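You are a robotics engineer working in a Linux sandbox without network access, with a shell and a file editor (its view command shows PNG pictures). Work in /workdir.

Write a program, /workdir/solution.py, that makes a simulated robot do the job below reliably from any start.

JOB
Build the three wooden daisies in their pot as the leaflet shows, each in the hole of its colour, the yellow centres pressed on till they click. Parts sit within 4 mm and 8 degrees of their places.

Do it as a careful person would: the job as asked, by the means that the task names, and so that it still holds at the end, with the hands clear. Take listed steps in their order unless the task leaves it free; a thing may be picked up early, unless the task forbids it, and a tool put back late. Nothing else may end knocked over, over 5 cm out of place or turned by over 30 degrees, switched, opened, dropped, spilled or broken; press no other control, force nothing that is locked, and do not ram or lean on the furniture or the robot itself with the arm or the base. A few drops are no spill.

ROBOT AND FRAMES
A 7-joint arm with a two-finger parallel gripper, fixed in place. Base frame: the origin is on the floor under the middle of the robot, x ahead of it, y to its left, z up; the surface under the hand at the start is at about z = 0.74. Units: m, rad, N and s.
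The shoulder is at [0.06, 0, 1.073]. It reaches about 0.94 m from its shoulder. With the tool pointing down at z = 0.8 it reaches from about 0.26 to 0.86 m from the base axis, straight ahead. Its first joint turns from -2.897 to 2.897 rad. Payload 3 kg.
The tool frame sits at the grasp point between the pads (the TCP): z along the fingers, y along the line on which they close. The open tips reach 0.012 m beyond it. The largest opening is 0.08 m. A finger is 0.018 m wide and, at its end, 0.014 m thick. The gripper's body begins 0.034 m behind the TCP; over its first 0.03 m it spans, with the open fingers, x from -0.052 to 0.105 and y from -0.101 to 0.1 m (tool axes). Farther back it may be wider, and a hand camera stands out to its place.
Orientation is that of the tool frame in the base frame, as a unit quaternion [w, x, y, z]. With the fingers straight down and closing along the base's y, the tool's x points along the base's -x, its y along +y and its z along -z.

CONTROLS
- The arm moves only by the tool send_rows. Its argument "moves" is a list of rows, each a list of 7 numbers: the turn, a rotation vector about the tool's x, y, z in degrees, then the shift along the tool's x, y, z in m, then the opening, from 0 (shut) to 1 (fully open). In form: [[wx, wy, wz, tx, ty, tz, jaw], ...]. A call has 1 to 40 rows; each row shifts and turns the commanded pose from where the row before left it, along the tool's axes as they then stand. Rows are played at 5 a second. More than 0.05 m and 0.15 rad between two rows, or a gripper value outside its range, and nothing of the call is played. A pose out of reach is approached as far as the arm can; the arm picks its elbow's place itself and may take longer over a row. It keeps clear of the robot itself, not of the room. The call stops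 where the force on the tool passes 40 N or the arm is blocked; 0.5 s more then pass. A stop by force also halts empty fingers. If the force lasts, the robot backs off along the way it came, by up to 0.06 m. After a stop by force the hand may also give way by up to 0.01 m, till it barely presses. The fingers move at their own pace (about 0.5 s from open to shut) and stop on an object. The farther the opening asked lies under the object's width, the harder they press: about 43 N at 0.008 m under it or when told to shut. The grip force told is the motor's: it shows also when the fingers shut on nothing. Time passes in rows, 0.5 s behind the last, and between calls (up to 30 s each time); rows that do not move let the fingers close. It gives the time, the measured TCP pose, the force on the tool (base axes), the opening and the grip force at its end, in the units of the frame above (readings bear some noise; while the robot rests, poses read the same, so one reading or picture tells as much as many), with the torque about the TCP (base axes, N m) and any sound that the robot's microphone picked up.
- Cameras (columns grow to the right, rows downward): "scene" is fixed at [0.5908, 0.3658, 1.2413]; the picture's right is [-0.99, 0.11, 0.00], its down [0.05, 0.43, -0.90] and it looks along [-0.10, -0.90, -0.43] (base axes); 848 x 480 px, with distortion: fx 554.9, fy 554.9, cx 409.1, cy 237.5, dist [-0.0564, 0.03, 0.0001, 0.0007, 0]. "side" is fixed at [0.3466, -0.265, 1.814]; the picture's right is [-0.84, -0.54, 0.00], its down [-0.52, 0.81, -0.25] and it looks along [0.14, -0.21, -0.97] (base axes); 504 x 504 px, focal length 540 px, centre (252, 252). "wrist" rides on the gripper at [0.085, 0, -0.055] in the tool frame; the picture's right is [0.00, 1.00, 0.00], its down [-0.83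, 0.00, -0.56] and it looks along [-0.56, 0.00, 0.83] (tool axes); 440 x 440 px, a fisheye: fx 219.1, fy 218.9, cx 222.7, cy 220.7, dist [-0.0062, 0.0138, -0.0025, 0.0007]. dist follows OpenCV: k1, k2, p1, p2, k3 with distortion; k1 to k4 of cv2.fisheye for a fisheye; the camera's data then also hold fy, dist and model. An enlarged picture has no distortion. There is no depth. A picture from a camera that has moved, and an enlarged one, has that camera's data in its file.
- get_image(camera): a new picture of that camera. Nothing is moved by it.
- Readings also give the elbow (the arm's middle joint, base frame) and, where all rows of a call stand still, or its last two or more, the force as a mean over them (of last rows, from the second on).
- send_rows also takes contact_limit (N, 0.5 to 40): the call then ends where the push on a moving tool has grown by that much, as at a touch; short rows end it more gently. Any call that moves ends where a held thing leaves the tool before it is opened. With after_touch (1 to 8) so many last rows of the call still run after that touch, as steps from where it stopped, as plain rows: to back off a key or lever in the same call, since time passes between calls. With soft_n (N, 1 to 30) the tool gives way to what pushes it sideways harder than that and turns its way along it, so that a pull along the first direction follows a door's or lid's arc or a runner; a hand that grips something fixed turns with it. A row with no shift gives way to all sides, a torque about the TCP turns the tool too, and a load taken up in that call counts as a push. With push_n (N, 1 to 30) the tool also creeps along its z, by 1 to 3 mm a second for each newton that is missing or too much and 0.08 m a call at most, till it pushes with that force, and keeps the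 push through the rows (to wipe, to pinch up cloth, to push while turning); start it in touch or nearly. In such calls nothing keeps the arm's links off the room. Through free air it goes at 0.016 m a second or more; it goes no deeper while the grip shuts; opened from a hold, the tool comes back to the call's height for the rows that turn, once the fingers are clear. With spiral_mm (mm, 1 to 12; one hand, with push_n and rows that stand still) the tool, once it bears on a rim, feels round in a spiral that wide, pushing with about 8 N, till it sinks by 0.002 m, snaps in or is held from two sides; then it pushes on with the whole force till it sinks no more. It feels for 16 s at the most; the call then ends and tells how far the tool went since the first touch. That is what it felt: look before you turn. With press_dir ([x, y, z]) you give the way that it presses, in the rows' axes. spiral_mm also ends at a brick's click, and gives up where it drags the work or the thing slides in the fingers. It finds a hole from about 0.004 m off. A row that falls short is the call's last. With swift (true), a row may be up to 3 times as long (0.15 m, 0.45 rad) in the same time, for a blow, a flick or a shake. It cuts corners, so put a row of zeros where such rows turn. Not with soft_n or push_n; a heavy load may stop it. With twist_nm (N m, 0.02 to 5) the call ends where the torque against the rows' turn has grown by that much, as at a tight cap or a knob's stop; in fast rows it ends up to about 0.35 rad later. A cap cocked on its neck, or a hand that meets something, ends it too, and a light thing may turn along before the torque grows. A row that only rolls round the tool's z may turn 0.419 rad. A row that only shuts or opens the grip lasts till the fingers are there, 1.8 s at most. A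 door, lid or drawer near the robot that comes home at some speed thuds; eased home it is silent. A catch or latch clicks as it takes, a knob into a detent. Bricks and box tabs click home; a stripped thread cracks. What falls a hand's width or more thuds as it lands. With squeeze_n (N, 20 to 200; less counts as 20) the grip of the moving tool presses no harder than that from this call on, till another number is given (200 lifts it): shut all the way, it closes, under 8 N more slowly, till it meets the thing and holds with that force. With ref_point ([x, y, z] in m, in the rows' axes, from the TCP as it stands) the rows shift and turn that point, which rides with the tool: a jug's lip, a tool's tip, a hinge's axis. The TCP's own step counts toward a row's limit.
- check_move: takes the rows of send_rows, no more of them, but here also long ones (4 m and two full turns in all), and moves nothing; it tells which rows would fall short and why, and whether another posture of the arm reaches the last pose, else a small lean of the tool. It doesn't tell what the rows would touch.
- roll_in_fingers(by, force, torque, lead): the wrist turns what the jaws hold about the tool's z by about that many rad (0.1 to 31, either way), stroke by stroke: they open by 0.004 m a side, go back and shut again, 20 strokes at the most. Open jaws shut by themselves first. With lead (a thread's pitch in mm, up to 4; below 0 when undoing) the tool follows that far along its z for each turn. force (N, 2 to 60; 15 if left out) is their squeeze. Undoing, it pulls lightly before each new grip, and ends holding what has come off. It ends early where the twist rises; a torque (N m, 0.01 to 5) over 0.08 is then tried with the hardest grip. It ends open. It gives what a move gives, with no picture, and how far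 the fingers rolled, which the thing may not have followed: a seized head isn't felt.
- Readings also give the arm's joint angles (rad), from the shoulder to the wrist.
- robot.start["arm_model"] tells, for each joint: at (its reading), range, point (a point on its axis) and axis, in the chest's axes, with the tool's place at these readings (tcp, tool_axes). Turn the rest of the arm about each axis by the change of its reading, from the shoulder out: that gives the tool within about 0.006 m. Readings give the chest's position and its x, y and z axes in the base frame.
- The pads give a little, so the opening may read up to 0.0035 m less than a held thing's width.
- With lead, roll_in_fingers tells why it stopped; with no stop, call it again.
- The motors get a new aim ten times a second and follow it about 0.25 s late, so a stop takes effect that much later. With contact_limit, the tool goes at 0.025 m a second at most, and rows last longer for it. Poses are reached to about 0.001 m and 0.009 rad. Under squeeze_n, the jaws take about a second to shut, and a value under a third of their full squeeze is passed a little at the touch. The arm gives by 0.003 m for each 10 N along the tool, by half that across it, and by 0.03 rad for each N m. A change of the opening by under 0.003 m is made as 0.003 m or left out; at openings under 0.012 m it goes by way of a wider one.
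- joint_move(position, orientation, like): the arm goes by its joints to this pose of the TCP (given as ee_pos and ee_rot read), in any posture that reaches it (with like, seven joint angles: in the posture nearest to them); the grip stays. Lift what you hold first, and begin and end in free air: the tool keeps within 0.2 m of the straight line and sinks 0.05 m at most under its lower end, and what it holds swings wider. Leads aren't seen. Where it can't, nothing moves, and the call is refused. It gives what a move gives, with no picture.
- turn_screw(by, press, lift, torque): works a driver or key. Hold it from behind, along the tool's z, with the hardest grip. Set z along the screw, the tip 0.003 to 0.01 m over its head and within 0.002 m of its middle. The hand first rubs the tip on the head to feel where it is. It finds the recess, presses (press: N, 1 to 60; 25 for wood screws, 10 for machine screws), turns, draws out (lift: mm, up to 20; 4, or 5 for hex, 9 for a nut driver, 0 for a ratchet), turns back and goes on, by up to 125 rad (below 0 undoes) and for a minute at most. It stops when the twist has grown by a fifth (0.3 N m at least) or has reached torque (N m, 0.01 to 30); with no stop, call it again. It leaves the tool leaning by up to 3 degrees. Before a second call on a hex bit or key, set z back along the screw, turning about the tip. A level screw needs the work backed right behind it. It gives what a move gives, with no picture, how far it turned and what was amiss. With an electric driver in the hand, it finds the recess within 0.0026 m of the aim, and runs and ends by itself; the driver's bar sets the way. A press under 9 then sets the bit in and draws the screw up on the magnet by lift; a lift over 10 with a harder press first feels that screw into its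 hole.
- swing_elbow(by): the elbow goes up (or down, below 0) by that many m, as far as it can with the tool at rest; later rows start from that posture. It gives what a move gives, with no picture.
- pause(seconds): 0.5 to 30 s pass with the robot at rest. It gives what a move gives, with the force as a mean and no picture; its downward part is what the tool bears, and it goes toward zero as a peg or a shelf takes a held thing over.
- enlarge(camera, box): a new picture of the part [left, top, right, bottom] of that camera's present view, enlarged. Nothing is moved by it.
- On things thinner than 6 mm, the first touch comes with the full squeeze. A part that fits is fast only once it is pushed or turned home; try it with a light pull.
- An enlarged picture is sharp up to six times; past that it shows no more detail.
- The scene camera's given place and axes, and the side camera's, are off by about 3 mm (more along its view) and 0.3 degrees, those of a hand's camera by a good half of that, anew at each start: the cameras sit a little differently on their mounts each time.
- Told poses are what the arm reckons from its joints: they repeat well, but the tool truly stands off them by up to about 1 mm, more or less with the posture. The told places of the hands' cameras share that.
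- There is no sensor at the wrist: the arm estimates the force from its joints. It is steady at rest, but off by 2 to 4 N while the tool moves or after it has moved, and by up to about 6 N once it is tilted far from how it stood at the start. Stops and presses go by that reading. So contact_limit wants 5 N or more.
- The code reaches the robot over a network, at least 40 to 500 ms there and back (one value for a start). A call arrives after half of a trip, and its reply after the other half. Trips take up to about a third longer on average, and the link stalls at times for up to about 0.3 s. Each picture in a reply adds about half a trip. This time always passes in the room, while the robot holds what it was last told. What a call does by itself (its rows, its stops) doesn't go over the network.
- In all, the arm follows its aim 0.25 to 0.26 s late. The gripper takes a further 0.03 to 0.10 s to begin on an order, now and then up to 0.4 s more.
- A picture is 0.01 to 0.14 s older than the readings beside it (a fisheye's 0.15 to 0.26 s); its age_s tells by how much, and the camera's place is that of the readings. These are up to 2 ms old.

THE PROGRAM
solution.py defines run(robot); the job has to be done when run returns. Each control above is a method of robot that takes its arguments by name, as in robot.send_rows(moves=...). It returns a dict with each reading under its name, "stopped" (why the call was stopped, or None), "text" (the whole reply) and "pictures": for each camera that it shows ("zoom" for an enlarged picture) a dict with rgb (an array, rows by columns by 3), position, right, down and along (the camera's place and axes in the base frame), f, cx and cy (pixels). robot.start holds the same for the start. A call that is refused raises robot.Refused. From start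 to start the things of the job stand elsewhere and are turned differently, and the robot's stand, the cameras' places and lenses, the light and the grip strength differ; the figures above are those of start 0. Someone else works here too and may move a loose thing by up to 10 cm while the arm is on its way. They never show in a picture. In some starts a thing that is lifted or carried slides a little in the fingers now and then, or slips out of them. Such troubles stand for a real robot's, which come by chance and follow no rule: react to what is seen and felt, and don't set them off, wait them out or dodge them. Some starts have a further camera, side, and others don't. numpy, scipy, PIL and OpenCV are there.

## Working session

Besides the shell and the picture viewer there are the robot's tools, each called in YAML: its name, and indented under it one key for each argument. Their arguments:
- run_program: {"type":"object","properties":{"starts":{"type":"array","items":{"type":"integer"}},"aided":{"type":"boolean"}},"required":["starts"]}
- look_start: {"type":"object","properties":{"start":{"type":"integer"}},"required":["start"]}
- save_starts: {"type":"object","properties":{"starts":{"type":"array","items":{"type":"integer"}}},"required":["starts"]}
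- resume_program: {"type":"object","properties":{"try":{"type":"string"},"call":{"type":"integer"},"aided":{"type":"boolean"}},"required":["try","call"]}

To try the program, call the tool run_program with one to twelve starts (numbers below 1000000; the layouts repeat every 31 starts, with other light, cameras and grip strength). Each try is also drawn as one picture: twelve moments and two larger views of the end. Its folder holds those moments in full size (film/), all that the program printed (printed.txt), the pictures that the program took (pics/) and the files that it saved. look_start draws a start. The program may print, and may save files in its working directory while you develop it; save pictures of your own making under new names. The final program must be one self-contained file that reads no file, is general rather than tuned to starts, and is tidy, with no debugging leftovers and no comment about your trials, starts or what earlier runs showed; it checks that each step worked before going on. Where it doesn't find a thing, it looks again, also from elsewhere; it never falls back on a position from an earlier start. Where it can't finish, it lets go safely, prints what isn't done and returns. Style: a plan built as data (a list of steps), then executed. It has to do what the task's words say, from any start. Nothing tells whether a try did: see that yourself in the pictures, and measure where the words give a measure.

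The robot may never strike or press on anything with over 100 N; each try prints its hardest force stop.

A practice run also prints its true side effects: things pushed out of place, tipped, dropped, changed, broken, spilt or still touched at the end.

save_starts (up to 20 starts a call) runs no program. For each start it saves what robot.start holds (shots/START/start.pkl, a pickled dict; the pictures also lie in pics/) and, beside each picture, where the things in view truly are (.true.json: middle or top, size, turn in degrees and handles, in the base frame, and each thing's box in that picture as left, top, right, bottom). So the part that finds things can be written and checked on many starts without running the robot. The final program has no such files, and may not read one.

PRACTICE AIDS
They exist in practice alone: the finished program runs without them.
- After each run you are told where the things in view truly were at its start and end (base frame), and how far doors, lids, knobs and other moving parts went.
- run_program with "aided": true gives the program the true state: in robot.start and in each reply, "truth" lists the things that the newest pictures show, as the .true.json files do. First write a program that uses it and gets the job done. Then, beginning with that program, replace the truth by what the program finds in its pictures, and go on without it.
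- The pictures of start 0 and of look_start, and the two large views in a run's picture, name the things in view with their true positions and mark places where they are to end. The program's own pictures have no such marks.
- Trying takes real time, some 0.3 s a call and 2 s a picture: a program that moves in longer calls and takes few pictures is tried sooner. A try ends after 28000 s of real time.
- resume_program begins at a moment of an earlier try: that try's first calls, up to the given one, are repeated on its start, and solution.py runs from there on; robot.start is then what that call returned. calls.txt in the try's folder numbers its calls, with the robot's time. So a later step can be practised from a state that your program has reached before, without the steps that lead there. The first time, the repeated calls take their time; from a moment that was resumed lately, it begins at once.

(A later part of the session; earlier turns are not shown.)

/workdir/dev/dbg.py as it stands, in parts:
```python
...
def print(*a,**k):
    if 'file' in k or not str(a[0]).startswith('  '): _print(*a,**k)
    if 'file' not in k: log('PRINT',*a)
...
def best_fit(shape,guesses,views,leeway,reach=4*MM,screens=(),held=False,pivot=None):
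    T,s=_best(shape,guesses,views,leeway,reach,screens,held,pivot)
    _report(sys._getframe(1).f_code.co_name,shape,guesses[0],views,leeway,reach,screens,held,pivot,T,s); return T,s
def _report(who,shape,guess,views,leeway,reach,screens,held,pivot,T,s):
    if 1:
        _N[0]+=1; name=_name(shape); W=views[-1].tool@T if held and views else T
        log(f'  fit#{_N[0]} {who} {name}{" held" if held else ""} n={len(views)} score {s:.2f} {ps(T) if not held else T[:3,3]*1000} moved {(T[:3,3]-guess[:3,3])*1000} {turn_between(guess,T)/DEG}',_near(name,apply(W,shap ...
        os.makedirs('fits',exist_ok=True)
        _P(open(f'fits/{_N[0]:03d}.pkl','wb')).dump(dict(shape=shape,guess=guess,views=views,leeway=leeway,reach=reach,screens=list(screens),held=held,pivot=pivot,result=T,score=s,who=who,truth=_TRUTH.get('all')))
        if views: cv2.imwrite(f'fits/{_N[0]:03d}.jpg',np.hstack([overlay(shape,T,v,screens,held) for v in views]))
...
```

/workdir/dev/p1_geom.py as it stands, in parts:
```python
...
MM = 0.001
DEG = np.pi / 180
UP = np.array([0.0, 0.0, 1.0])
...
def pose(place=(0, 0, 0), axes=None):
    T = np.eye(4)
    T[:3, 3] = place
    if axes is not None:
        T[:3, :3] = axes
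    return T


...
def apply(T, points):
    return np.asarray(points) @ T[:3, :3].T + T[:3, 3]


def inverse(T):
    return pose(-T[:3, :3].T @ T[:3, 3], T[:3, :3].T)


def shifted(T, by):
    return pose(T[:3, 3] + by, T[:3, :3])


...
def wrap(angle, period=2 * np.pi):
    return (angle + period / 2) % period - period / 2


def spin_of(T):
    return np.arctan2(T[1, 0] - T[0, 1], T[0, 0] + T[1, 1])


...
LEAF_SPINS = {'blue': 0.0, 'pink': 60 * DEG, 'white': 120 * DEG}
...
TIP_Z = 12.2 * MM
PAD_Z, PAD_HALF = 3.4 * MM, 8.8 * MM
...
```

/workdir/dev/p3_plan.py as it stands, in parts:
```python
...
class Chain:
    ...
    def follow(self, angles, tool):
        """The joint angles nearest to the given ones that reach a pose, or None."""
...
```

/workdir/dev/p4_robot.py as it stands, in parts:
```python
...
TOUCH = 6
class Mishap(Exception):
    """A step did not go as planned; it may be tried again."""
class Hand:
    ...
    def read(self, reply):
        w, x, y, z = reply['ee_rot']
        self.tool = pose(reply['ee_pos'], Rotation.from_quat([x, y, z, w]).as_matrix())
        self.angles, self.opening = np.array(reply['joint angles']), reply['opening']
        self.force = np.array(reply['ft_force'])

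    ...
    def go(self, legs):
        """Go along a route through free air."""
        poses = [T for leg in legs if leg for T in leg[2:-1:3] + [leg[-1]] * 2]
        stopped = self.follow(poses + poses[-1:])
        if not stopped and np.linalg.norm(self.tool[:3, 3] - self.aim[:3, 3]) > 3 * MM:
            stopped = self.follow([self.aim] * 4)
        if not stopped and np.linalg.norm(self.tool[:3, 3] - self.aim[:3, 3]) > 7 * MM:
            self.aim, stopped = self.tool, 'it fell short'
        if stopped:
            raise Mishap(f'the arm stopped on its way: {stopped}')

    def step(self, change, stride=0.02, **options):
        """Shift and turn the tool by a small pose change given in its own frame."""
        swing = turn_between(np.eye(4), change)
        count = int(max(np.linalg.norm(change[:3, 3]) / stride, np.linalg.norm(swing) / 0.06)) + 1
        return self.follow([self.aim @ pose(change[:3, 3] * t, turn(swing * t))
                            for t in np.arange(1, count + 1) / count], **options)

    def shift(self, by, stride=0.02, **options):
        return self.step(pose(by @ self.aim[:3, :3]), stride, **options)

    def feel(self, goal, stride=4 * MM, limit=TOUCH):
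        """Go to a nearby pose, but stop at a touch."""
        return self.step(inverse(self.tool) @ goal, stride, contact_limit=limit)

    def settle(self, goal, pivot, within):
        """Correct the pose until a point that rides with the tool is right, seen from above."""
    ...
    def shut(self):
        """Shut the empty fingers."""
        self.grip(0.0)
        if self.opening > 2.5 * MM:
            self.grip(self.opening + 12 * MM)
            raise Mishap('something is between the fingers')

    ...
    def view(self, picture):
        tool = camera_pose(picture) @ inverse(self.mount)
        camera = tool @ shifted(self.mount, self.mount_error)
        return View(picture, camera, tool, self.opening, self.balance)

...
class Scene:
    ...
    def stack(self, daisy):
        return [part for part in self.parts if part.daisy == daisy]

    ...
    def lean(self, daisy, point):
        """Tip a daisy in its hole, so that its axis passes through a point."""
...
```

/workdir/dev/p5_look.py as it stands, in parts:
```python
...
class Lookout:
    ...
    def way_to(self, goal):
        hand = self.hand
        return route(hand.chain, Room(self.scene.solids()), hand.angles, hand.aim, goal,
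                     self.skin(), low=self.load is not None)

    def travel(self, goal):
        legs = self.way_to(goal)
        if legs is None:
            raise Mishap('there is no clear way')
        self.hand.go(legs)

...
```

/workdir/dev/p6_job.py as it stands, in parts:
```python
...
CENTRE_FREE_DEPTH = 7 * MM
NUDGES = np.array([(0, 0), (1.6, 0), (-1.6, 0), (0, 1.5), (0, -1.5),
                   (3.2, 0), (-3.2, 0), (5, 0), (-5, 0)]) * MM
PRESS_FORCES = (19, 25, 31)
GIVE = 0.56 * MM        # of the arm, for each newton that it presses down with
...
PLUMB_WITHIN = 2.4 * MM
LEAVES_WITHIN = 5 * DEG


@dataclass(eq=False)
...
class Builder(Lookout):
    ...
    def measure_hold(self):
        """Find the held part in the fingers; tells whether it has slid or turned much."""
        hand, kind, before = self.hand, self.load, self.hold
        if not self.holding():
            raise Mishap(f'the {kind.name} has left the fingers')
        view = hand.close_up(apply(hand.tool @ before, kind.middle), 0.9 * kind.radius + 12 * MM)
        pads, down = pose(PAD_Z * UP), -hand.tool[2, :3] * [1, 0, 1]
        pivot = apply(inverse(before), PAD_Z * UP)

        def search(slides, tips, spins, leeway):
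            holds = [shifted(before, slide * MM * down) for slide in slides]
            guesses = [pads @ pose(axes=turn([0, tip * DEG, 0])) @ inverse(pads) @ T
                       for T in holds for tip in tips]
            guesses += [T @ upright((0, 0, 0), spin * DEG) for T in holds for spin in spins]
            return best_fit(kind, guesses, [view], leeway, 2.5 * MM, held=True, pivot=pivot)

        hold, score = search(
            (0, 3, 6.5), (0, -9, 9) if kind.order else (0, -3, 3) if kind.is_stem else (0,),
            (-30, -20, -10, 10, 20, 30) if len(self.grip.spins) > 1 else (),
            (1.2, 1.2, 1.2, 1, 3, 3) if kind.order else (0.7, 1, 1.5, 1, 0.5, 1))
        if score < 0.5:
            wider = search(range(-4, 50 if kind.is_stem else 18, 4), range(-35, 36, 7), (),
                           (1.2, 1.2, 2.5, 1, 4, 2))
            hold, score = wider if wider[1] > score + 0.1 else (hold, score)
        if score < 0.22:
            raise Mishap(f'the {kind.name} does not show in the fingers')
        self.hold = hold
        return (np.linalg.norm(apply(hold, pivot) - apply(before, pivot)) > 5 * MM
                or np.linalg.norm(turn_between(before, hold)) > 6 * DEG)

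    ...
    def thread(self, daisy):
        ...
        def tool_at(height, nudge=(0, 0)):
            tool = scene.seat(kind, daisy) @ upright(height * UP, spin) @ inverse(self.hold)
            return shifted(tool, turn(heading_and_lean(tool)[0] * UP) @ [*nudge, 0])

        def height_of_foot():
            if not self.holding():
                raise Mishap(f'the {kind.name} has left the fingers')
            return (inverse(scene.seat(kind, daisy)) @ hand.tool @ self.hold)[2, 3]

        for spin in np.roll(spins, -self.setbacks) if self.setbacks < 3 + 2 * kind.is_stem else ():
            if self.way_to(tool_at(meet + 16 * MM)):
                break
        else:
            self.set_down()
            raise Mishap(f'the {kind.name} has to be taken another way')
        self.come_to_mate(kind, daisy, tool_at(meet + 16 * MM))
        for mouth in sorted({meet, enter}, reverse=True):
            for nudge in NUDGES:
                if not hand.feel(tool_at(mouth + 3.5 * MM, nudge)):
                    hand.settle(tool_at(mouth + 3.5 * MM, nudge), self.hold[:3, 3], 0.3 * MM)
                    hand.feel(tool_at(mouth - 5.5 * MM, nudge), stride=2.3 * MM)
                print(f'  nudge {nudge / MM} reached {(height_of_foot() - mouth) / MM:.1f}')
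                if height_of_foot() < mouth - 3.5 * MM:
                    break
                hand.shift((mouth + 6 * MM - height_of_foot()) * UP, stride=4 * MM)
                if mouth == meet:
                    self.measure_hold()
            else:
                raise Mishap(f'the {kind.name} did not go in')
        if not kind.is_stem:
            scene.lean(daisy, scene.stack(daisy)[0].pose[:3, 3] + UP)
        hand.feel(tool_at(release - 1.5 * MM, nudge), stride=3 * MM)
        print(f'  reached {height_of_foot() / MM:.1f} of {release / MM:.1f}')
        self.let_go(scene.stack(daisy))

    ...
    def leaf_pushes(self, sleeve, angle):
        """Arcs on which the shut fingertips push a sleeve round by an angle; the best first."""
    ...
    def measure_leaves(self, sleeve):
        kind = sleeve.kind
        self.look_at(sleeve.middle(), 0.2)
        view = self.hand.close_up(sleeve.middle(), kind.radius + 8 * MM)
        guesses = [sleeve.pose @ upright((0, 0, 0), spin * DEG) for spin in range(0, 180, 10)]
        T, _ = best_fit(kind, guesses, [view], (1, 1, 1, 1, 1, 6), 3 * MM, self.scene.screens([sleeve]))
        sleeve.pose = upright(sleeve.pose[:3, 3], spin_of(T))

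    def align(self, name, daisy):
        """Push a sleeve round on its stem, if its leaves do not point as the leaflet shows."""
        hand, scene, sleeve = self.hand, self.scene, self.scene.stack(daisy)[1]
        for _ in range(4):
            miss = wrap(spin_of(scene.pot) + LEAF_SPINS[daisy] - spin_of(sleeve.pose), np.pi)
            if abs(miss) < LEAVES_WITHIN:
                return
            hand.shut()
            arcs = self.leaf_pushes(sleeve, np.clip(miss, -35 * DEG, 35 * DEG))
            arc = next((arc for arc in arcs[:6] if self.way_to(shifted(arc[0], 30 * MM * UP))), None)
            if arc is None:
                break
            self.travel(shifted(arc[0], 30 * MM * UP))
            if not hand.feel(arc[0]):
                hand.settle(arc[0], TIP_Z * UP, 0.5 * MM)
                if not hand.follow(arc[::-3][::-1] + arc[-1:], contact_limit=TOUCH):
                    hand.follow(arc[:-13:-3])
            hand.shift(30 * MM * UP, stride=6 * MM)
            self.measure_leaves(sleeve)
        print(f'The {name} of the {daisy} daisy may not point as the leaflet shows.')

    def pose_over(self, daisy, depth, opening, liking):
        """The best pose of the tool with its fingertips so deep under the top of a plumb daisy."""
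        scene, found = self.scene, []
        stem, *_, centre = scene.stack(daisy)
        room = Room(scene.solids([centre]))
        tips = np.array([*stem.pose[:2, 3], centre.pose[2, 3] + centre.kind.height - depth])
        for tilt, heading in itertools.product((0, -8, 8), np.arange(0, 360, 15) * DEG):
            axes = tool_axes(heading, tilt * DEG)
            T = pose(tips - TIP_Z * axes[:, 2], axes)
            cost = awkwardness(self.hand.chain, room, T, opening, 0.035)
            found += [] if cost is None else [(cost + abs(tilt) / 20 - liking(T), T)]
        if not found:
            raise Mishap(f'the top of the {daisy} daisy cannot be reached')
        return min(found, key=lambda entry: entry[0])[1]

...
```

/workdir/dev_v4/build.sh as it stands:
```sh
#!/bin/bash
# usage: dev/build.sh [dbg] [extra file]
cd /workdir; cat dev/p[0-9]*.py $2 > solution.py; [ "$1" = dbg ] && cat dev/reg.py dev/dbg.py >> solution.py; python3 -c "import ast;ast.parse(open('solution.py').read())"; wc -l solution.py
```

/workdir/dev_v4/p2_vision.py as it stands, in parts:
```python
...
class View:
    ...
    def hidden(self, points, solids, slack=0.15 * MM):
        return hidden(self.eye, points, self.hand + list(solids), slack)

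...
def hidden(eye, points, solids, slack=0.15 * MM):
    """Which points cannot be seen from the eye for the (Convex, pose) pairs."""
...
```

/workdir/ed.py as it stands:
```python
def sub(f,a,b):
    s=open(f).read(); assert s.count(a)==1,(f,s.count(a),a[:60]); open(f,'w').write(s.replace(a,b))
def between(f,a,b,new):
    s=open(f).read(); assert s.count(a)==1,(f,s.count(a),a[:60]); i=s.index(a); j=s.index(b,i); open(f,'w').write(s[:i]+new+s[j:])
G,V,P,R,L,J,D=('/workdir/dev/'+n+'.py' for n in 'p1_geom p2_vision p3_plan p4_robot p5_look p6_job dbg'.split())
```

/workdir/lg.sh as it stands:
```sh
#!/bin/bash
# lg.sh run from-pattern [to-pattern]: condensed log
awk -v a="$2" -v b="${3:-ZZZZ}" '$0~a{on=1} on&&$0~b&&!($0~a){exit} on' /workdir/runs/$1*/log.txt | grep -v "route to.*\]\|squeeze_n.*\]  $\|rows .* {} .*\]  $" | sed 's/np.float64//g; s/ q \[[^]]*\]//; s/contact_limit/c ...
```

View /tmp/h00.jpg

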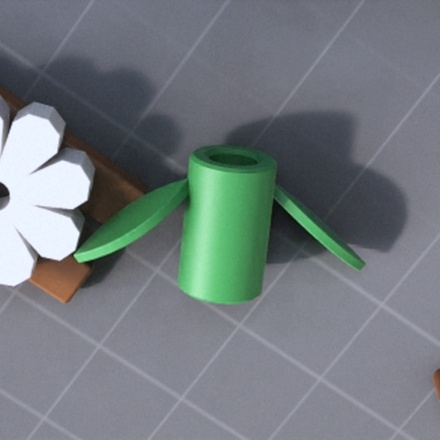

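```bash
cd /workdir && python3 - <<'E'
from ed import *
between(J,"NUDGES = ","PRESS_FORCES",'''NUDGES = sorted((1.2 * MM * np.array([i + j % 2 / 2, 0.87 * j]) for i in range(-5, 6) for j in range(-2, 3)),
                key=lambda nudge: np.hypot(nudge[0] / 1.6, nudge[1]))[:25]
''')
sub(J,'''        pivot = apply(inverse(before), PAD_Z * UP)

        def search(slides, tips, spins, leeway):
''','''        pivot = apply(inverse(before), PAD_Z * UP)
        blind = kind.is_stem and view.hidden(apply(view.tool, before[None, :3, 3]), ())[0]

        def search(slides, tips, spins, leeway):
            if blind:   # a stem's tip in the fingers shows only by its foot
                tips, leeway = (0,), (1.5, 1, 0.5, 1, 0.1, 1)
''')
between(J,"        for mouth in sorted({meet, enter}, reverse=True):","        if not kind.is_stem:\n            scene.lean(daisy, scene.stack(daisy)[0].pose[:3, 3] + UP)\n        hand.feel(tool_at(release",'''        for mouth in sorted({meet, enter}, reverse=True):
            probe = mouth - min(8 * MM, mouth - release - 1.5 * MM)
            for nudge in NUDGES:
                if not hand.feel(tool_at(mouth + 3.5 * MM, nudge)):
                    hand.settle(tool_at(mouth + 3.5 * MM, nudge), self.hold[:3, 3], 0.3 * MM)
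                    hand.feel(tool_at(probe, nudge), stride=2.3 * MM)
                print(f'  nudge {nudge / MM} reached {(height_of_foot() - mouth) / MM:.1f}')
                if height_of_foot() < probe + 2 * MM:
                    break
                hand.shift((mouth + 6 * MM - height_of_foot()) * UP, stride=4 * MM)
                if mouth == meet:
                    self.measure_hold()
            else:
                raise Mishap(f'the {kind.name} did not go in')
''')
between(J,"    def align(self, name, daisy):","    def pose_over(self",'''    def align(self, name, daisy):
        """Push a sleeve round on its stem, if its leaves do not point as the leaflet shows."""
        hand, scene, sleeve = self.hand, self.scene, self.scene.stack(daisy)[1]
        pushed, play = 0.0, 2 * DEG
        for _ in range(6):
            miss = wrap(spin_of(scene.pot) + LEAF_SPINS[daisy] - spin_of(sleeve.pose), np.pi)
            if abs(miss) < LEAVES_WITHIN:
                return
            left = abs(miss) if miss * pushed > 0 and abs(pushed) < LONGEST_PUSH else 0.0
            play = play + min(0.8 * left, 8 * DEG) if miss * pushed >= 0 else 2 * DEG
            pushed = np.clip(miss, -LONGEST_PUSH, LONGEST_PUSH)
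            hand.shut()
            arcs = self.leaf_pushes(sleeve, pushed + np.sign(miss) * play)
            arc = next((arc for arc in arcs[:6] if self.way_to(shifted(arc[0], 30 * MM * UP))), None)
            if arc is None:
                break
            self.travel(shifted(arc[0], 30 * MM * UP))
            if not hand.feel(arc[0]):
                hand.settle(arc[0], TIP_Z * UP, 0.5 * MM)
                if not hand.follow(arc[::-3][::-1] + arc[-1:], contact_limit=TOUCH):
                    hand.follow(arc[:-13:-3])
            hand.shift(30 * MM * UP, stride=6 * MM)
            self.measure_leaves(sleeve)
        print(f'The {name} of the {daisy} daisy may not point as the leaflet shows.')

''')
sub(J,"LEAVES_WITHIN = 5 * DEG\n","LEAVES_WITHIN = 5 * DEG\nLONGEST_PUSH = 35 * DEG\n")
sub(R,'''            stopped = self.follow([self.aim] * 4)
        if not stopped and np.linalg.norm(self.tool[:3, 3] - self.aim[:3, 3]) > 7 * MM:
            self.aim, stopped = self.tool, 'it fell short'
''','''            stopped = self.follow([self.aim] * 3)
        if not stopped and np.linalg.norm(self.tool[:3, 3] - self.aim[:3, 3]) > 3 * MM:
            miss, self.aim = inverse(self.tool) @ self.aim, self.tool
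            stopped = 'it fell short' if np.linalg.norm(miss[:3, 3]) > 8 * MM else self.step(miss)
''')
sub(D,"_report(sys._getframe(1).f_code.co_name,shape,guesses[0]","_report(sys._getframe(1).f_code.co_name.replace('search','measure_hold'),shape,guesses[0]")
E
sed -i "s/^DROP=.*/DROP={'stem':0.0,'sleeve':0.15,'bloom':0.35,'centre':0.5}; MISSPIN=0.3; SALT=3; UPTO=99/" dev/sab.py; dev/build.sh dbg dev/sab.py; python3 - <<'E'
exec(open('/workdir/dev/lib.py').read())
print((np.array(NUDGES)*1000).round(1).tolist())
E
```

```text
2195 solution.py
[[0.0, 0.0], [-1.2, 0.0], [1.2, 0.0], [-0.6, -1.0], [-0.6, 1.0], [0.6, -1.0], [0.6, 1.0], [-2.4, 0.0], [2.4, 0.0], [-1.8, -1.0], [-1.8, 1.0], [1.8, -1.0], [1.8, 1.0], [0.0, -2.1], [0.0, 2.1], [-3.0, -1.0], [-3.0, 1.0], [3.0, -1.0], [3.0, 1.0], [-1.2, -2.1], [-1.2, 2.1], [1.2, -2.1], [1.2, 2.1], [-3.6, 0.0], [3.6, 0.0]]
```

run_program:
  starts: [13,14,15,17,18,31]
  aided: true

```text
start 13: the program ran to its end; ended at 1170 s after 620 calls; force stops 0; side effects: none; picture: runs/021_start13/film.png
truly, at the start (base frame, m): short stem middle [0.75, 0.22, 0.804], turned -90.0 degrees; leaf sleeve middle [0.786, -0.056, 0.762], turned 91.0 degrees; large blue bloom middle [0.711, -0.052, 0.756], turned 29.0 degrees; medium stem middle [0.75, 0.29, 0.818], turned -90.0 degrees; leaf sleeve middle [0.761, 0.174, 0.762], turned 25.0 degrees; large pink bloom middle [0.612, -0.252, 0.756], turned 94.0 degrees; small white bloom middle [0.635, -0.09, 0.759], turned -90.0 degrees; long stem middle [0.75, 0.36, 0.833], turned -90.0 degrees; leaf sleeve middle [0.655, 0.304, 0.762], turned -19.0 degrees; large white bloom middle [0.709, -0.312, 0.756], turned 78.0 degrees; small pink bloom middle [0.635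, -0.175, 0.759], turned -90.0 degrees; daisy centre middle [0.54, 0.22, 0.756], turned -90.0 degrees; daisy centre middle [0.503, 0.305, 0.756], turned 50.0 degrees; daisy centre middle [0.347, 0.308, 0.747], turned -46.0 degrees; daisy pot middle [0.63, 0.07, 0.777], turned -90.0 degrees; daisy work board middle [0.65, 0.07, 0.756], turned -90.0 degrees
truly, at the end (base frame, m): short stem middle [0.61, 0.034, 0.832], turned -104.0 degrees; leaf sleeve middle [0.671, 0.069, 0.818], turned -153.0 degrees; large blue bloom middle [0.61, 0.035, 0.867], turned 54.0 degrees; medium stem middle [0.609, 0.106, 0.846], turned -166.0 degrees; leaf sleeve middle [0.609, 0.106, 0.818], turned -24.0 degrees; large pink bloom middle [0.608, 0.106, 0.887], turned 91.0 degrees; small white bloom middle [0.635, -0.09, 0.759], turned -90.0 degrees; long stem middle [0.672, 0.068, 0.861], turned -57.0 degrees; leaf sleeve middle [0.61, 0.034, 0.818], turned 1.0 degrees; large white bloom middle [0.606, 0.069, 0.812], turned 120.0 degrees; small pink bloom middle [0.635, -0.175, 0.759], turned -90.0 degrees; daisy centre middle [0.54, 0.22, 0.756], turned -90.0 degrees; daisy centre middle [0.503, 0.305, 0.756], turned 50.0 degrees; daisy centre middle [0.347, 0.308, 0.747], turned -46.0 degrees; daisy pot middle [0.63, 0.07, 0.777], turned -90.0 degrees; daisy work board middle [0.65, 0.07, 0.756], turned -90.0 degrees
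truly, parts that move: light switch rocker turns from -7 (shut) to 7 (open) degrees: 7 at the start, 7 to 7 on the way, 7 at the end
SABOTAGE spin 7
mount the large blue bloom of the blue daisy: the large blue bloom is not where it was
SABOTAGE drop large blue bloom [ 0.67 -0.    0.89]
mount the large blue bloom of the blue daisy: the arm stopped on its way: the held thing left the tool
SABOTAGE drop large white bloom [0.63 0.08 0.97]
mount the large white bloom of the white daisy: the arm stopped on its way: the held thing left the tool
mount the large white bloom of the white daisy: no large white bloom can be found
mount the large white bloom of the white daisy: no large white bloom can be found
mount the large white bloom of the white daisy: no large white bloom can be found
mount the large white bloom of the white daisy: no large white bloom can be found
mount the large white bloom of the white daisy: no large white bloom can be found
mount the large white bloom of the white daisy: no large white bloom can be found
mount the large white bloom of the white daisy: no large white bloom can be found
Not done: mount the large white bloom of the white daisy; mount the small white bloom of the pink daisy; mount the small pink bloom of the white daisy; mount the yellow centre of the blue daisy; press the yellow centre of the blue daisy; mount the yellow centre of the pink daisy; press the yellow centre of the pink daisy; mount the yellow centre of the white daisy; press the yellow centre of the white daisy; inspect; withdraw

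start 14: the program ran to its end; ended at 705 s after 500 calls; force stops 0; side effects: none; picture: runs/021_start14/film.png
truly, at the start (base frame, m): short stem middle [0.75, 0.22, 0.804], turned -90.0 degrees; leaf sleeve middle [0.767, 0.063, 0.762], turned -34.0 degrees; large blue bloom middle [0.756, -0.054, 0.756], turned -50.0 degrees; medium stem middle [0.75, 0.29, 0.818], turned -90.0 degrees; leaf sleeve middle [0.655, 0.279, 0.762], turned 178.0 degrees; large pink bloom middle [0.817, -0.199, 0.756], turned -12.0 degrees; small white bloom middle [0.635, -0.09, 0.759], turned -90.0 degrees; long stem middle [0.75, 0.36, 0.833], turned -90.0 degrees; leaf sleeve middle [0.812, 0.408, 0.762], turned -147.0 degrees; large white bloom middle [0.625, -0.301, 0.756], turned 126.0 degrees; small pink bloom middle [0.635, -0.175, 0.759], turned -90.0 degrees; daisy centre middle [0.5, -0.04, 0.756], turned 158.0 degrees; daisy centre middle [0.498, 0.309, 0.756], turned 87.0 degrees; daisy centre middle [0.551, 0.365, 0.756], turned 115.0 degrees; daisy pot middle [0.63, 0.07, 0.777], turned -90.0 degrees; daisy work board middle [0.65, 0.07, 0.756], turned -90.0 degrees
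truly, at the end (base frame, m): short stem middle [0.61, 0.035, 0.832], turned -105.0 degrees; leaf sleeve middle [0.61, 0.105, 0.818], turned 151.0 degrees; large blue bloom middle [0.609, 0.035, 0.867], turned -18.0 degrees; medium stem middle [0.61, 0.105, 0.846], turned -89.0 degrees; leaf sleeve middle [0.67, 0.07, 0.818], turned -150.0 degrees; large pink bloom middle [0.61, 0.105, 0.887], turned 54.0 degrees; small white bloom middle [0.611, 0.105, 0.898], turned -45.0 degrees; long stem middle [0.67, 0.07, 0.861], turned -75.0 degrees; leaf sleeve middle [0.61, 0.035, 0.818], turned -90.0 degrees; large white bloom middle [0.671, 0.07, 0.917], turned 162.0 degrees; small pink bloom middle [0.67, 0.07, 0.928], turned -45.0 degrees; daisy centre middle [0.67, 0.07, 0.94], turned -101.0 degrees; daisy centre middle [0.61, 0.105, 0.91], turned 57.0 degrees; daisy centre middle [0.61, 0.035, 0.882], turned -141.0 degrees; daisy pot middle [0.63, 0.07, 0.777], turned -90.0 degrees; daisy work board middle [0.65, 0.07, 0.756], turned -90.0 degrees
SABOTAGE drop leaf sleeve [0.56 0.06 0.94]
mount the leaf sleeve of the blue daisy: the arm stopped on its way: the held thing left the tool
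SABOTAGE drop yellow centre [0.55 0.15 0.91]
mount the yellow centre of the blue daisy: the arm stopped on its way: the held thing left the tool
mount the yellow centre of the pink daisy: the yellow centre is not where it was
The three daisies are built.

start 15: the program ran to its end; ended at 616 s after 486 calls; force stops 0; side effects: none; picture: runs/021_start15/film.png
truly, at the start (base frame, m): short stem middle [0.8, 0.07, 0.804], turned -90.0 degrees; leaf sleeve middle [0.678, 0.105, 0.762], turned 102.0 degrees; large blue bloom middle [0.821, -0.048, 0.756], turned 7.0 degrees; medium stem middle [0.8, 0.14, 0.818], turned -90.0 degrees; leaf sleeve middle [0.754, 0.028, 0.762], turned 108.0 degrees; large pink bloom middle [0.693, -0.397, 0.756], turned 104.0 degrees; small white bloom middle [0.685, -0.24, 0.759], turned -90.0 degrees; long stem middle [0.8, 0.21, 0.833], turned -90.0 degrees; leaf sleeve middle [0.734, 0.254, 0.762], turned -178.0 degrees; large white bloom middle [0.842, -0.414, 0.756], turned -20.0 degrees; small pink bloom middle [0.685, -0.325, 0.759], turned -90.0 degrees; daisy centre middle [0.59, 0.07, 0.756], turned -90.0 degrees; daisy centre middle [0.548, 0.194, 0.756], turned -145.0 degrees; daisy centre middle [0.604, 0.202, 0.756], turned 14.0 degrees
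truly, at the end (base frame, m): short stem middle [0.66, -0.115, 0.832], turned -180.0 degrees; leaf sleeve middle [0.66, -0.115, 0.818], turned 90.0 degrees; large blue bloom middle [0.66, -0.115, 0.867], turned 90.0 degrees; medium stem middle [0.66, -0.045, 0.846], turned -120.0 degrees; leaf sleeve middle [0.721, -0.08, 0.818], turned 30.0 degrees; large pink bloom middle [0.661, -0.046, 0.887], turned 162.0 degrees; small white bloom middle [0.685, -0.24, 0.759], turned -90.0 degrees; long stem middle [0.72, -0.08, 0.861], turned -105.0 degrees; leaf sleeve middle [0.66, -0.045, 0.818], turned 150.0 degrees; large white bloom middle [0.757, -0.132, 0.756], turned 117.0 degrees; small pink bloom middle [0.685, -0.325, 0.759], turned -90.0 degrees; daisy centre middle [0.59, 0.07, 0.756], turned -90.0 degrees; daisy centre middle [0.548, 0.194, 0.756], turned -145.0 degrees; daisy centre middle [0.604, 0.202, 0.756], turned 14.0 degrees; daisy pot middle [0.68, -0.08, 0.777], turned -90.0 degrees; daisy work board middle [0.7, -0.08, 0.756], turned -90.0 degrees
SABOTAGE drop large white bloom [ 0.76 -0.18  0.91]
mount the large white bloom of the white daisy: the arm stopped on its way: the held thing left the tool
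mount the large white bloom of the white daisy: no large white bloom can be reached
mount the large white bloom of the white daisy: no large white bloom can be reached
mount the large white bloom of the white daisy: no large white bloom can be reached
mount the large white bloom of the white daisy: no large white bloom can be reached
mount the large white bloom of the white daisy: no large white bloom can be reached
mount the large white bloom of the white daisy: no large white bloom can be reached
mount the large white bloom of the white daisy: no large white bloom can be reached
Not done: mount the large white bloom of the white daisy; mount the small white bloom of the pink daisy; mount the small pink bloom of the white daisy; mount the yellow centre of the blue daisy; press the yellow centre of the blue daisy; mount the yellow centre of the pink daisy; press the yellow centre of the pink daisy; mount the yellow centre of the white daisy; press the yellow centre of the white daisy; inspect; withdraw

start 17: the program ran to its end; ended at 718 s after 416 calls; force stops 0; side effects: none; picture: runs/021_start17/film.png
truly, at the start (base frame, m): short stem middle [0.75, 0.22, 0.804], turned -90.0 degrees; leaf sleeve middle [0.747, 0.177, 0.762], turned 167.0 degrees; large blue bloom middle [0.756, 0.091, 0.756], turned 158.0 degrees; medium stem middle [0.75, 0.29, 0.818], turned -90.0 degrees; leaf sleeve middle [0.64, 0.29, 0.762], turned 0.0 degrees; large pink bloom middle [0.636, -0.308, 0.756], turned -139.0 degrees; small white bloom middle [0.635, -0.09, 0.759], turned -90.0 degrees; long stem middle [0.75, 0.36, 0.833], turned -90.0 degrees; leaf sleeve middle [0.674, 0.326, 0.762], turned -165.0 degrees; large white bloom middle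 [0.763, -0.27, 0.756], turned 141.0 degrees; small pink bloom middle [0.635, -0.175, 0.759], turned -90.0 degrees; daisy centre middle [0.54, 0.22, 0.756], turned -90.0 degrees; daisy centre middle [0.559, 0.321, 0.756], turned 168.0 degrees; daisy centre middle [0.423, 0.281, 0.747], turned -92.0 degrees; daisy pot middle [0.63, 0.07, 0.777], turned -90.0 degrees; daisy work board middle [0.65, 0.07, 0.756], turned -90.0 degrees
truly, at the end (base frame, m): short stem middle [0.61, 0.035, 0.832], turned -105.0 degrees; leaf sleeve middle [0.67, 0.07, 0.818], turned 30.0 degrees; large blue bloom middle [0.61, 0.035, 0.867], turned 125.0 degrees; medium stem middle [0.61, 0.105, 0.846], turned -105.0 degrees; leaf sleeve middle [0.61, 0.105, 0.818], turned 147.0 degrees; large pink bloom middle [0.61, 0.105, 0.887], turned -19.0 degrees; small white bloom middle [0.709, 0.159, 0.753], turned -12.0 degrees; long stem middle [0.67, 0.07, 0.861], turned -45.0 degrees; leaf sleeve middle [0.61, 0.035, 0.818], turned -91.0 degrees; large white bloom middle [0.67, 0.07, 0.917], turned -162.0 degrees; small pink bloom middle [0.635, -0.175, 0.759], turned -90.0 degrees; daisy centre middle [0.54, 0.22, 0.756], turned -90.0 degrees; daisy centre middle [0.559, 0.321, 0.756], turned 168.0 degrees; daisy centre middle [0.423, 0.281, 0.747], turned -92.0 degrees; daisy pot middle [0.63, 0.07, 0.777], turned -90.0 degrees; daisy work board middle [0.65, 0.07, 0.756], turned -90.0 degrees
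SABOTAGE spin -14
SABOTAGE drop small white bloom [0.65 0.1  0.97]
mount the small white bloom of the pink daisy: the arm stopped on its way: the held thing left the tool
mount the small white bloom of the pink daisy: no small white bloom can be reached
mount the small white bloom of the pink daisy: no small white bloom can be reached
mount the small white bloom of the pink daisy: no small white bloom can be reached
mount the small white bloom of the pink daisy: no small white bloom can be reached
mount the small white bloom of the pink daisy: no small white bloom can be reached
mount the small white bloom of the pink daisy: no small white bloom can be reached
mount the small white bloom of the pink daisy: no small white bloom can be reached
Not done: mount the small white bloom of the pink daisy; mount the small pink bloom of the white daisy; mount the yellow centre of the blue daisy; press the yellow centre of the blue daisy; mount the yellow centre of the pink daisy; press the yellow centre of the pink daisy; mount the yellow centre of the white daisy; press the yellow centre of the white daisy; inspect; withdraw

start 18: the program ran to its end; ended at 562 s after 419 calls; force stops 0; side effects: none; picture: runs/021_start18/film.png
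truly, at the start (base frame, m): short stem middle [0.58, -0.481, 0.804], turned -135.0 degrees; leaf sleeve middle [0.459, -0.598, 0.762], turned -6.0 degrees; large blue bloom middle [0.518, -0.471, 0.756], turned 121.0 degrees; medium stem middle [0.629, -0.431, 0.818], turned -135.0 degrees; leaf sleeve middle [0.643, -0.49, 0.762], turned 30.0 degrees; large pink bloom middle [0.156, -0.744, 0.756], turned 162.0 degrees; small white bloom middle [0.279, -0.619, 0.759], turned -135.0 degrees; long stem middle [0.679, -0.382, 0.833], turned -135.0 degrees; leaf sleeve middle [0.673, -0.243, 0.762], turned -82.0 degrees; large white bloom middle [0.339, -0.836, 0.748], turned -152.0 degrees; small pink bloom middle [0.219, -0.679, 0.759], turned -135.0 degrees; daisy centre middle [0.431, -0.332, 0.756], turned -135.0 degrees; daisy centre middle [0.425, -0.193, 0.749], turned -129.0 degrees; daisy centre middle [0.551, -0.238, 0.756], turned -67.0 degrees
truly, at the end (base frame, m): short stem middle [0.35, -0.513, 0.832], turned -150.0 degrees; leaf sleeve middle [0.416, -0.53, 0.818], turned -12.0 degrees; large blue bloom middle [0.343, -0.475, 0.812], turned 8.0 degrees; medium stem middle [0.399, -0.463, 0.846], turned -180.0 degrees; leaf sleeve middle [0.399, -0.464, 0.818], turned 106.0 degrees; large pink bloom middle [0.156, -0.744, 0.756], turned 162.0 degrees; small white bloom middle [0.279, -0.619, 0.759], turned -135.0 degrees; long stem middle [0.415, -0.531, 0.861], turned -100.0 degrees; leaf sleeve middle [0.35, -0.512, 0.818], turned -150.0 degrees; large white bloom middle [0.339, -0.836, 0.748], turned -153.0 degrees; small pink bloom middle [0.219, -0.679, 0.759], turned -135.0 degrees; daisy centre middle [0.431, -0.332, 0.756], turned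 -135.0 degrees; daisy centre middle [0.425, -0.193, 0.749], turned -129.0 degrees; daisy centre middle [0.551, -0.238, 0.756], turned -67.0 degrees; daisy pot middle [0.389, -0.502, 0.777], turned -135.0 degrees; daisy work board middle [0.403, -0.516, 0.756], turned -135.0 degrees
SABOTAGE spin 12
SABOTAGE spin 29
SABOTAGE drop large blue bloom [ 0.34 -0.48  0.93]
mount the large blue bloom of the blue daisy: the arm stopped on its way: the held thing left the tool
mount the large blue bloom of the blue daisy: the fingers touched something over the large blue bloom
mount the large blue bloom of the blue daisy: the fingers touched something over the large blue bloom
mount the large blue bloom of the blue daisy: the fingers touched something over the large blue bloom
mount the large blue bloom of the blue daisy: the fingers touched something over the large blue bloom
mount the large blue bloom of the blue daisy: the fingers touched something over the large blue bloom
mount the large blue bloom of the blue daisy: the fingers touched something over the large blue bloom
mount the large blue bloom of the blue daisy: the fingers touched something over the large blue bloom
Not done: mount the large blue bloom of the blue daisy; mount the large pink bloom of the pink daisy; mount the large white bloom of the white daisy; mount the small white bloom of the pink daisy; mount the small pink bloom of the white daisy; mount the yellow centre of the blue daisy; press the yellow centre of the blue daisy; mount the yellow centre of the pink daisy; press the yellow centre of the pink daisy; mount the yellow centre of the white daisy; press the yellow centre of the white daisy; inspect; withdraw

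start 31: the program ran to its end; ended at 667 s after 513 calls; force stops 0; side effects: none; picture: runs/021_start31/film.png
truly, at the start (base frame, m): short stem middle [0.65, -0.481, 0.804], turned -135.0 degrees; leaf sleeve middle [0.623, -0.452, 0.762], turned 70.0 degrees; large blue bloom middle [0.602, -0.562, 0.756], turned -153.0 degrees; medium stem middle [0.7, -0.431, 0.818], turned -135.0 degrees; leaf sleeve middle [0.56, -0.44, 0.762], turned 81.0 degrees; large pink bloom middle [0.224, -0.735, 0.756], turned -83.0 degrees; small white bloom middle [0.35, -0.619, 0.759], turned -135.0 degrees; long stem middle [0.749, -0.382, 0.833], turned -135.0 degrees; leaf sleeve middle [0.807, -0.347, 0.762], turned -148.0 degrees; large white bloom middle [0.324, -0.828, 0.756], turned -177.0 degrees; small pink bloom middle [0.29, -0.679, 0.759], turned -135.0 degrees; daisy centre middle [0.502, -0.332, 0.756], turned -135.0 degrees; daisy centre middle [0.551, -0.283, 0.756], turned -135.0 degrees; daisy centre middle [0.463, -0.153, 0.747], turned -117.0 degrees
truly, at the end (base frame, m): short stem middle [0.42, -0.513, 0.832], turned 135.0 degrees; leaf sleeve middle [0.488, -0.53, 0.818], turned 167.0 degrees; large blue bloom middle [0.42, -0.513, 0.867], turned -171.0 degrees; medium stem middle [0.47, -0.463, 0.846], turned -173.0 degrees; leaf sleeve middle [0.42, -0.513, 0.818], turned -135.0 degrees; large pink bloom middle [0.47, -0.463, 0.887], turned -99.0 degrees; small white bloom middle [0.47, -0.463, 0.898], turned 135.0 degrees; long stem middle [0.488, -0.531, 0.861], turned 167.0 degrees; leaf sleeve middle [0.47, -0.464, 0.818], turned -76.0 degrees; large white bloom middle [0.488, -0.531, 0.917], turned -98.0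 degrees; small pink bloom middle [0.488, -0.531, 0.928], turned -135.0 degrees; daisy centre middle [0.42, -0.513, 0.882], turned -5.0 degrees; daisy centre middle [0.47, -0.463, 0.91], turned -171.0 degrees; daisy centre middle [0.488, -0.531, 0.94], turned -107.0 degrees; daisy pot middle [0.46, -0.502, 0.777], turned -135.0 degrees; daisy work board middle [0.474, -0.516, 0.756], turned -135.0 degrees
SABOTAGE spin -25
SABOTAGE spin -30
mount the large white bloom of the white daisy: no large white bloom can be reached
The three daisies are built.
```

```bash
cd /workdir && for r in 15 17 18; do W=190 ./lg.sh 021_start$r "SABOTAGE drop" | grep "fit#\|choices\|ident#\|cl'" | head -7; echo; done; W=190 ./lg.sh 021_start13 "SABOTAGE drop large white" | grep "fit#\|choices\|identify" | head -8; echo; W=190 ./lg.sh 021_start31 "STEP mount the large white" | grep "fit#\|choices\|route\|PRINT" | head -12
```

```text
[ 517 c343] fit#91 find_on_seat large white bloom n=2 score 0.06 [719.8 -80.2 908.3] lean 0.2 spin -89.6 moved [-0.82 0.08 -1.51] [ 0.15 -0.08 0.53] err [-37.25 51.79 159.33] (yaw 117.0 tilt
[ 549 c364] fit#93 refit large white bloom n=2 score 0.76 [ 756.9 -132.6 742.5] lean 0.0 spin 8.9 moved [ 0.07 0.06 -0.27] [ 0.01 -0.01 0. ] err [-0.12 -0.6 -6.46] (yaw 117.0 tilt 180)
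[ 549 c364] fit#94 refit large white bloom n=2 score 0.68 [ 754.7 -133.3 748.7] lean 1.0 spin 8.7 moved [ 0.13 2.31 -0.27] [-0.23 0.97 -0.19] err [-2.2 -1.28 -0.34] (yaw 117.0 tilt 180)
[ 549 c364] fit#95 refit large white bloom n=2 score 0.69 [ 755.2 -133. 747.8] lean 0.0 spin 8.8 moved [ 0.61 0.44 -1.08] [-0. 0. 0.1] err [-1.8 -1.01 -1.16] (yaw 117.0 tilt 180)
[ 549 c364] ident#96
[ 552 c364] choices large white bloom [51.65 56.18 5.92] 0 [] 1.4s
[ 583 c386] fit#99 refit large white bloom n=2 score 0.76 [ 756.8 -132.6 742.4] lean 0.0 spin 8.8 moved [ 0.09 0.05 -0.31] [ 0.01 -0.03 0.02] err [-0.16 -0.62 -6.58] (yaw 117.0 tilt 180)

[ 681 c344] fit#100 refit small white bloom n=1 score 0.78 [708.7 157.9 747. ] lean 0.1 spin 33.1 moved [ 0.01 0.01 -0.03] [ 0.05 -0.02 -0. ] err [-0.35 -1.09 -1.96] (yaw -12.0 tilt 0)
[ 681 c344] fit#101 refit small white bloom n=1 score 0.76 [707.7 157.9 748.6] lean 0.6 spin 33.0 moved [-0.06 -0.05 -0.06] [ 0.05 0.64 -0.09] err [-1.24 -1.11 -0.39] (yaw -12.0 tilt 0)
[ 681 c344] fit#102 refit small white bloom n=1 score 0.76 [707.9 157.9 748.4] lean 0.0 spin 33.1 moved [ 0.21 0.04 -0.28] [-0. 0. 0.08] err [-1.07 -1.1 -0.65] (yaw -12.0 tilt 0)
[ 681 c344] ident#103
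[ 682 c344] choices small white bloom [-89.73 59.29 3.72] 4 [(4.8, -15, 0), (5.4, -15, 0), (10.7, -15, 1), (11.3, -15, 1)] 0.7s
[ 701 c355] fit#104 refit small white bloom n=2 score 0.84 [708.5 157.7 747.6] lean 0.3 spin -11.8 moved [ 0.02 0.01 -0.08] [ 0.03 0.01 -0. ] err [-0.56 -1.34 -1.36] (yaw -12.0 tilt 0)
[ 701 c355] fit#105 refit small white bloom n=2 score 0.84 [708.3 157.6 748.3] lean 0.0 spin -11.9 moved [ 0.16 -0.19 -0.31] [ 0. -0. -0.03] err [-0.71 -1.38 -0.68] (yaw -12.0 tilt 0)

[ 496 c298] fit#77 refit large blue bloom n=3 score 0.75 [ 342.3 -475.7 804.5] lean 0.3 spin 8.2 moved [ 0.13 -0.18 0.12] [ 0.05 0.03 -0.03] err [-0.77 -0.66 -0.48] (yaw 8.0 tilt 0)
[ 496 c298] fit#78 refit large blue bloom n=3 score 0.75 [ 342.2 -475.7 804.7] lean 0.0 spin 8.2 moved [-0.18 -0.09 -0.2 ] [-0. -0. -0.02] err [-0.8 -0.66 -0.28] (yaw 8.0 tilt 0)
[ 496 c298] ident#79
[ 497 c298] choices large blue bloom [ 12.63 -70.98 62.8 ] 7 [(2.0, 7, 0), (2.1, 15, 0), (2.6, 7, 0), (2.7, 15, 0)] 1.2s
[ 501 c301] fit#80 refit large blue bloom n=1 score 0.68 [ 342.5 -476.1 804.7] lean 0.2 spin 8.2 moved [ 0.32 -0.47 -0.02] [-0.14 -0.13 0. ] err [-0.49 -1.11 -0.3 ] (yaw 8.0 tilt 0)
[ 501 c301] fit#81 refit large blue bloom n=1 score 0.69 [ 342.4 -476. 804.8] lean 0.0 spin 8.3 moved [ 0.05 -0.02 -0.12] [-0. -0. 0.04] err [-0.63 -1.04 -0.2 ] (yaw 8.0 tilt 0)
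[ 505 c303] rows 6 {'cl': 6} -> [ 341.3 -475.3 837.7] F [-1.5, 0.9, 0.4] open 0.0616 0.4 stopped in row 5: the force on the tool changed by as much as was asked; the commanded pose now lies 

[ 653 c331] identify white 2 at [ 5.76 -61.26 64. ] area 419 len 37 -> None 4.0s
[ 719 c372] identify white 2 at [ 5.83 -61.33 64. ] area 421 len 37 -> None 3.6s
[ 784 c412] identify white 1 at [ -3.82 -50.77 64. ] area 1163 len 47 -> None 1.9s
[ 800 c422] identify white 1 at [-273.77 -304.8 8. ] area 563 len 43 -> None 2.1s
[ 854 c458] identify white 2 at [ 5.71 -61.16 64. ] area 419 len 37 -> None 3.5s
[ 867 c465] identify white 1 at [-274.9 -305.67 8. ] area 792 len 50 -> None 1.6s
[ 922 c502] identify white 1 at [ -3.82 -51.23 64. ] area 1177 len 46 -> None 1.9s
[ 966 c530] identify white 1 at [ 127.02 -366.5 8. ] area 335 len 30 -> None 1.6s

[ 529 c328] choices large white bloom [323.94 114.75 13.84] 0 [] 2.1s
[ 529 c328] PRINT mount the large white bloom of the white daisy: no large white bloom can be reached
[ 538 c335] fit#95 refit large white bloom n=2 score 0.72 [ 323.9 -828.8 749.2] lean 0.3 spin 3.5 moved [ 0.04 -0.03 -0.06] [ 0.03 -0.08 0.02] err [-0.03 -0.77 0.23] (yaw -177.0 tilt 0)
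[ 538 c335] fit#96 refit large white bloom n=2 score 0.73 [ 324. -828.7 749.2] lean 0.0 spin 3.6 moved [-0.01 0.1 0.06] [-0. 0. 0.09] err [ 0.02 -0.75 0.2 ] (yaw -177.0 tilt 0)
[ 541 c335] choices large white bloom [323.83 114.58 7.06] 4 [(2.1, -30, 0), (2.6, 30, 0), (2.7, -30, 0), (2.9, -38, 0)] 2.1s
[ 546 c339] fit#98 refit large white bloom n=1 score 0.65 [ 324.6 -828.7 748.7] lean 0.4 spin 3.4 moved [ 0.54 0.05 -0.47] [-0.24 0.36 -0.25] err [ 0.61 -0.67 -0.27] (yaw -177.0 tilt 0)
[ 546 c339] fit#99 refit large white bloom n=1 score 0.63 [ 324.6 -828.4 748.8] lean 0.0 spin 3.6 moved [ 0.31 -0.47 -0.33] [-0. 0. 0.25] err [ 0.58 -0.43 -0.19] (yaw -177.0 tilt 0)
[ 555 c346] fit#100 measure_hold large white bloom held n=1 score 0.56 [ 7.96 -0. 15.22] moved [ 0.26 0. -0.19] [ 0.02 0.09 -0.07] err [0.14 0.17 0.29] (yaw -176.0 tilt 0)
[ 568 c350] fit#101 measure_hold large white bloom held n=1 score 0.47 [ 7.99 -0.02 15.25] moved [ 0.04 -0.02 0.03] [ 0.13 0.01 -0.05] err [ 0.96 -0.24 -0.37] (yaw -99.0 tilt 0)
[ 570 c350] fit#102 measure_hold large white bloom held n=1 score 0.47 [ 7.93 -0.02 15.3 ] moved [ 7.86 -0.02 1.63] [33.33 11.02 0.01] err [ 1.03 -0.23 -0.38] (yaw -99.0 tilt 0)
[ 574 c351] fit#103 measure_daisy white stem n=2 score 0.69 [ 489.9 -530.7 781.4] lean 1.7 spin -135.1 moved [2.22 0.48 0.03] [ 1.72 0.19 -0. ] err [ 1.06 -0.14 0.37] (yaw 167.0 tilt 1)
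[ 585 c361] PRINT nudge [0. 0.] reached -8.7
```

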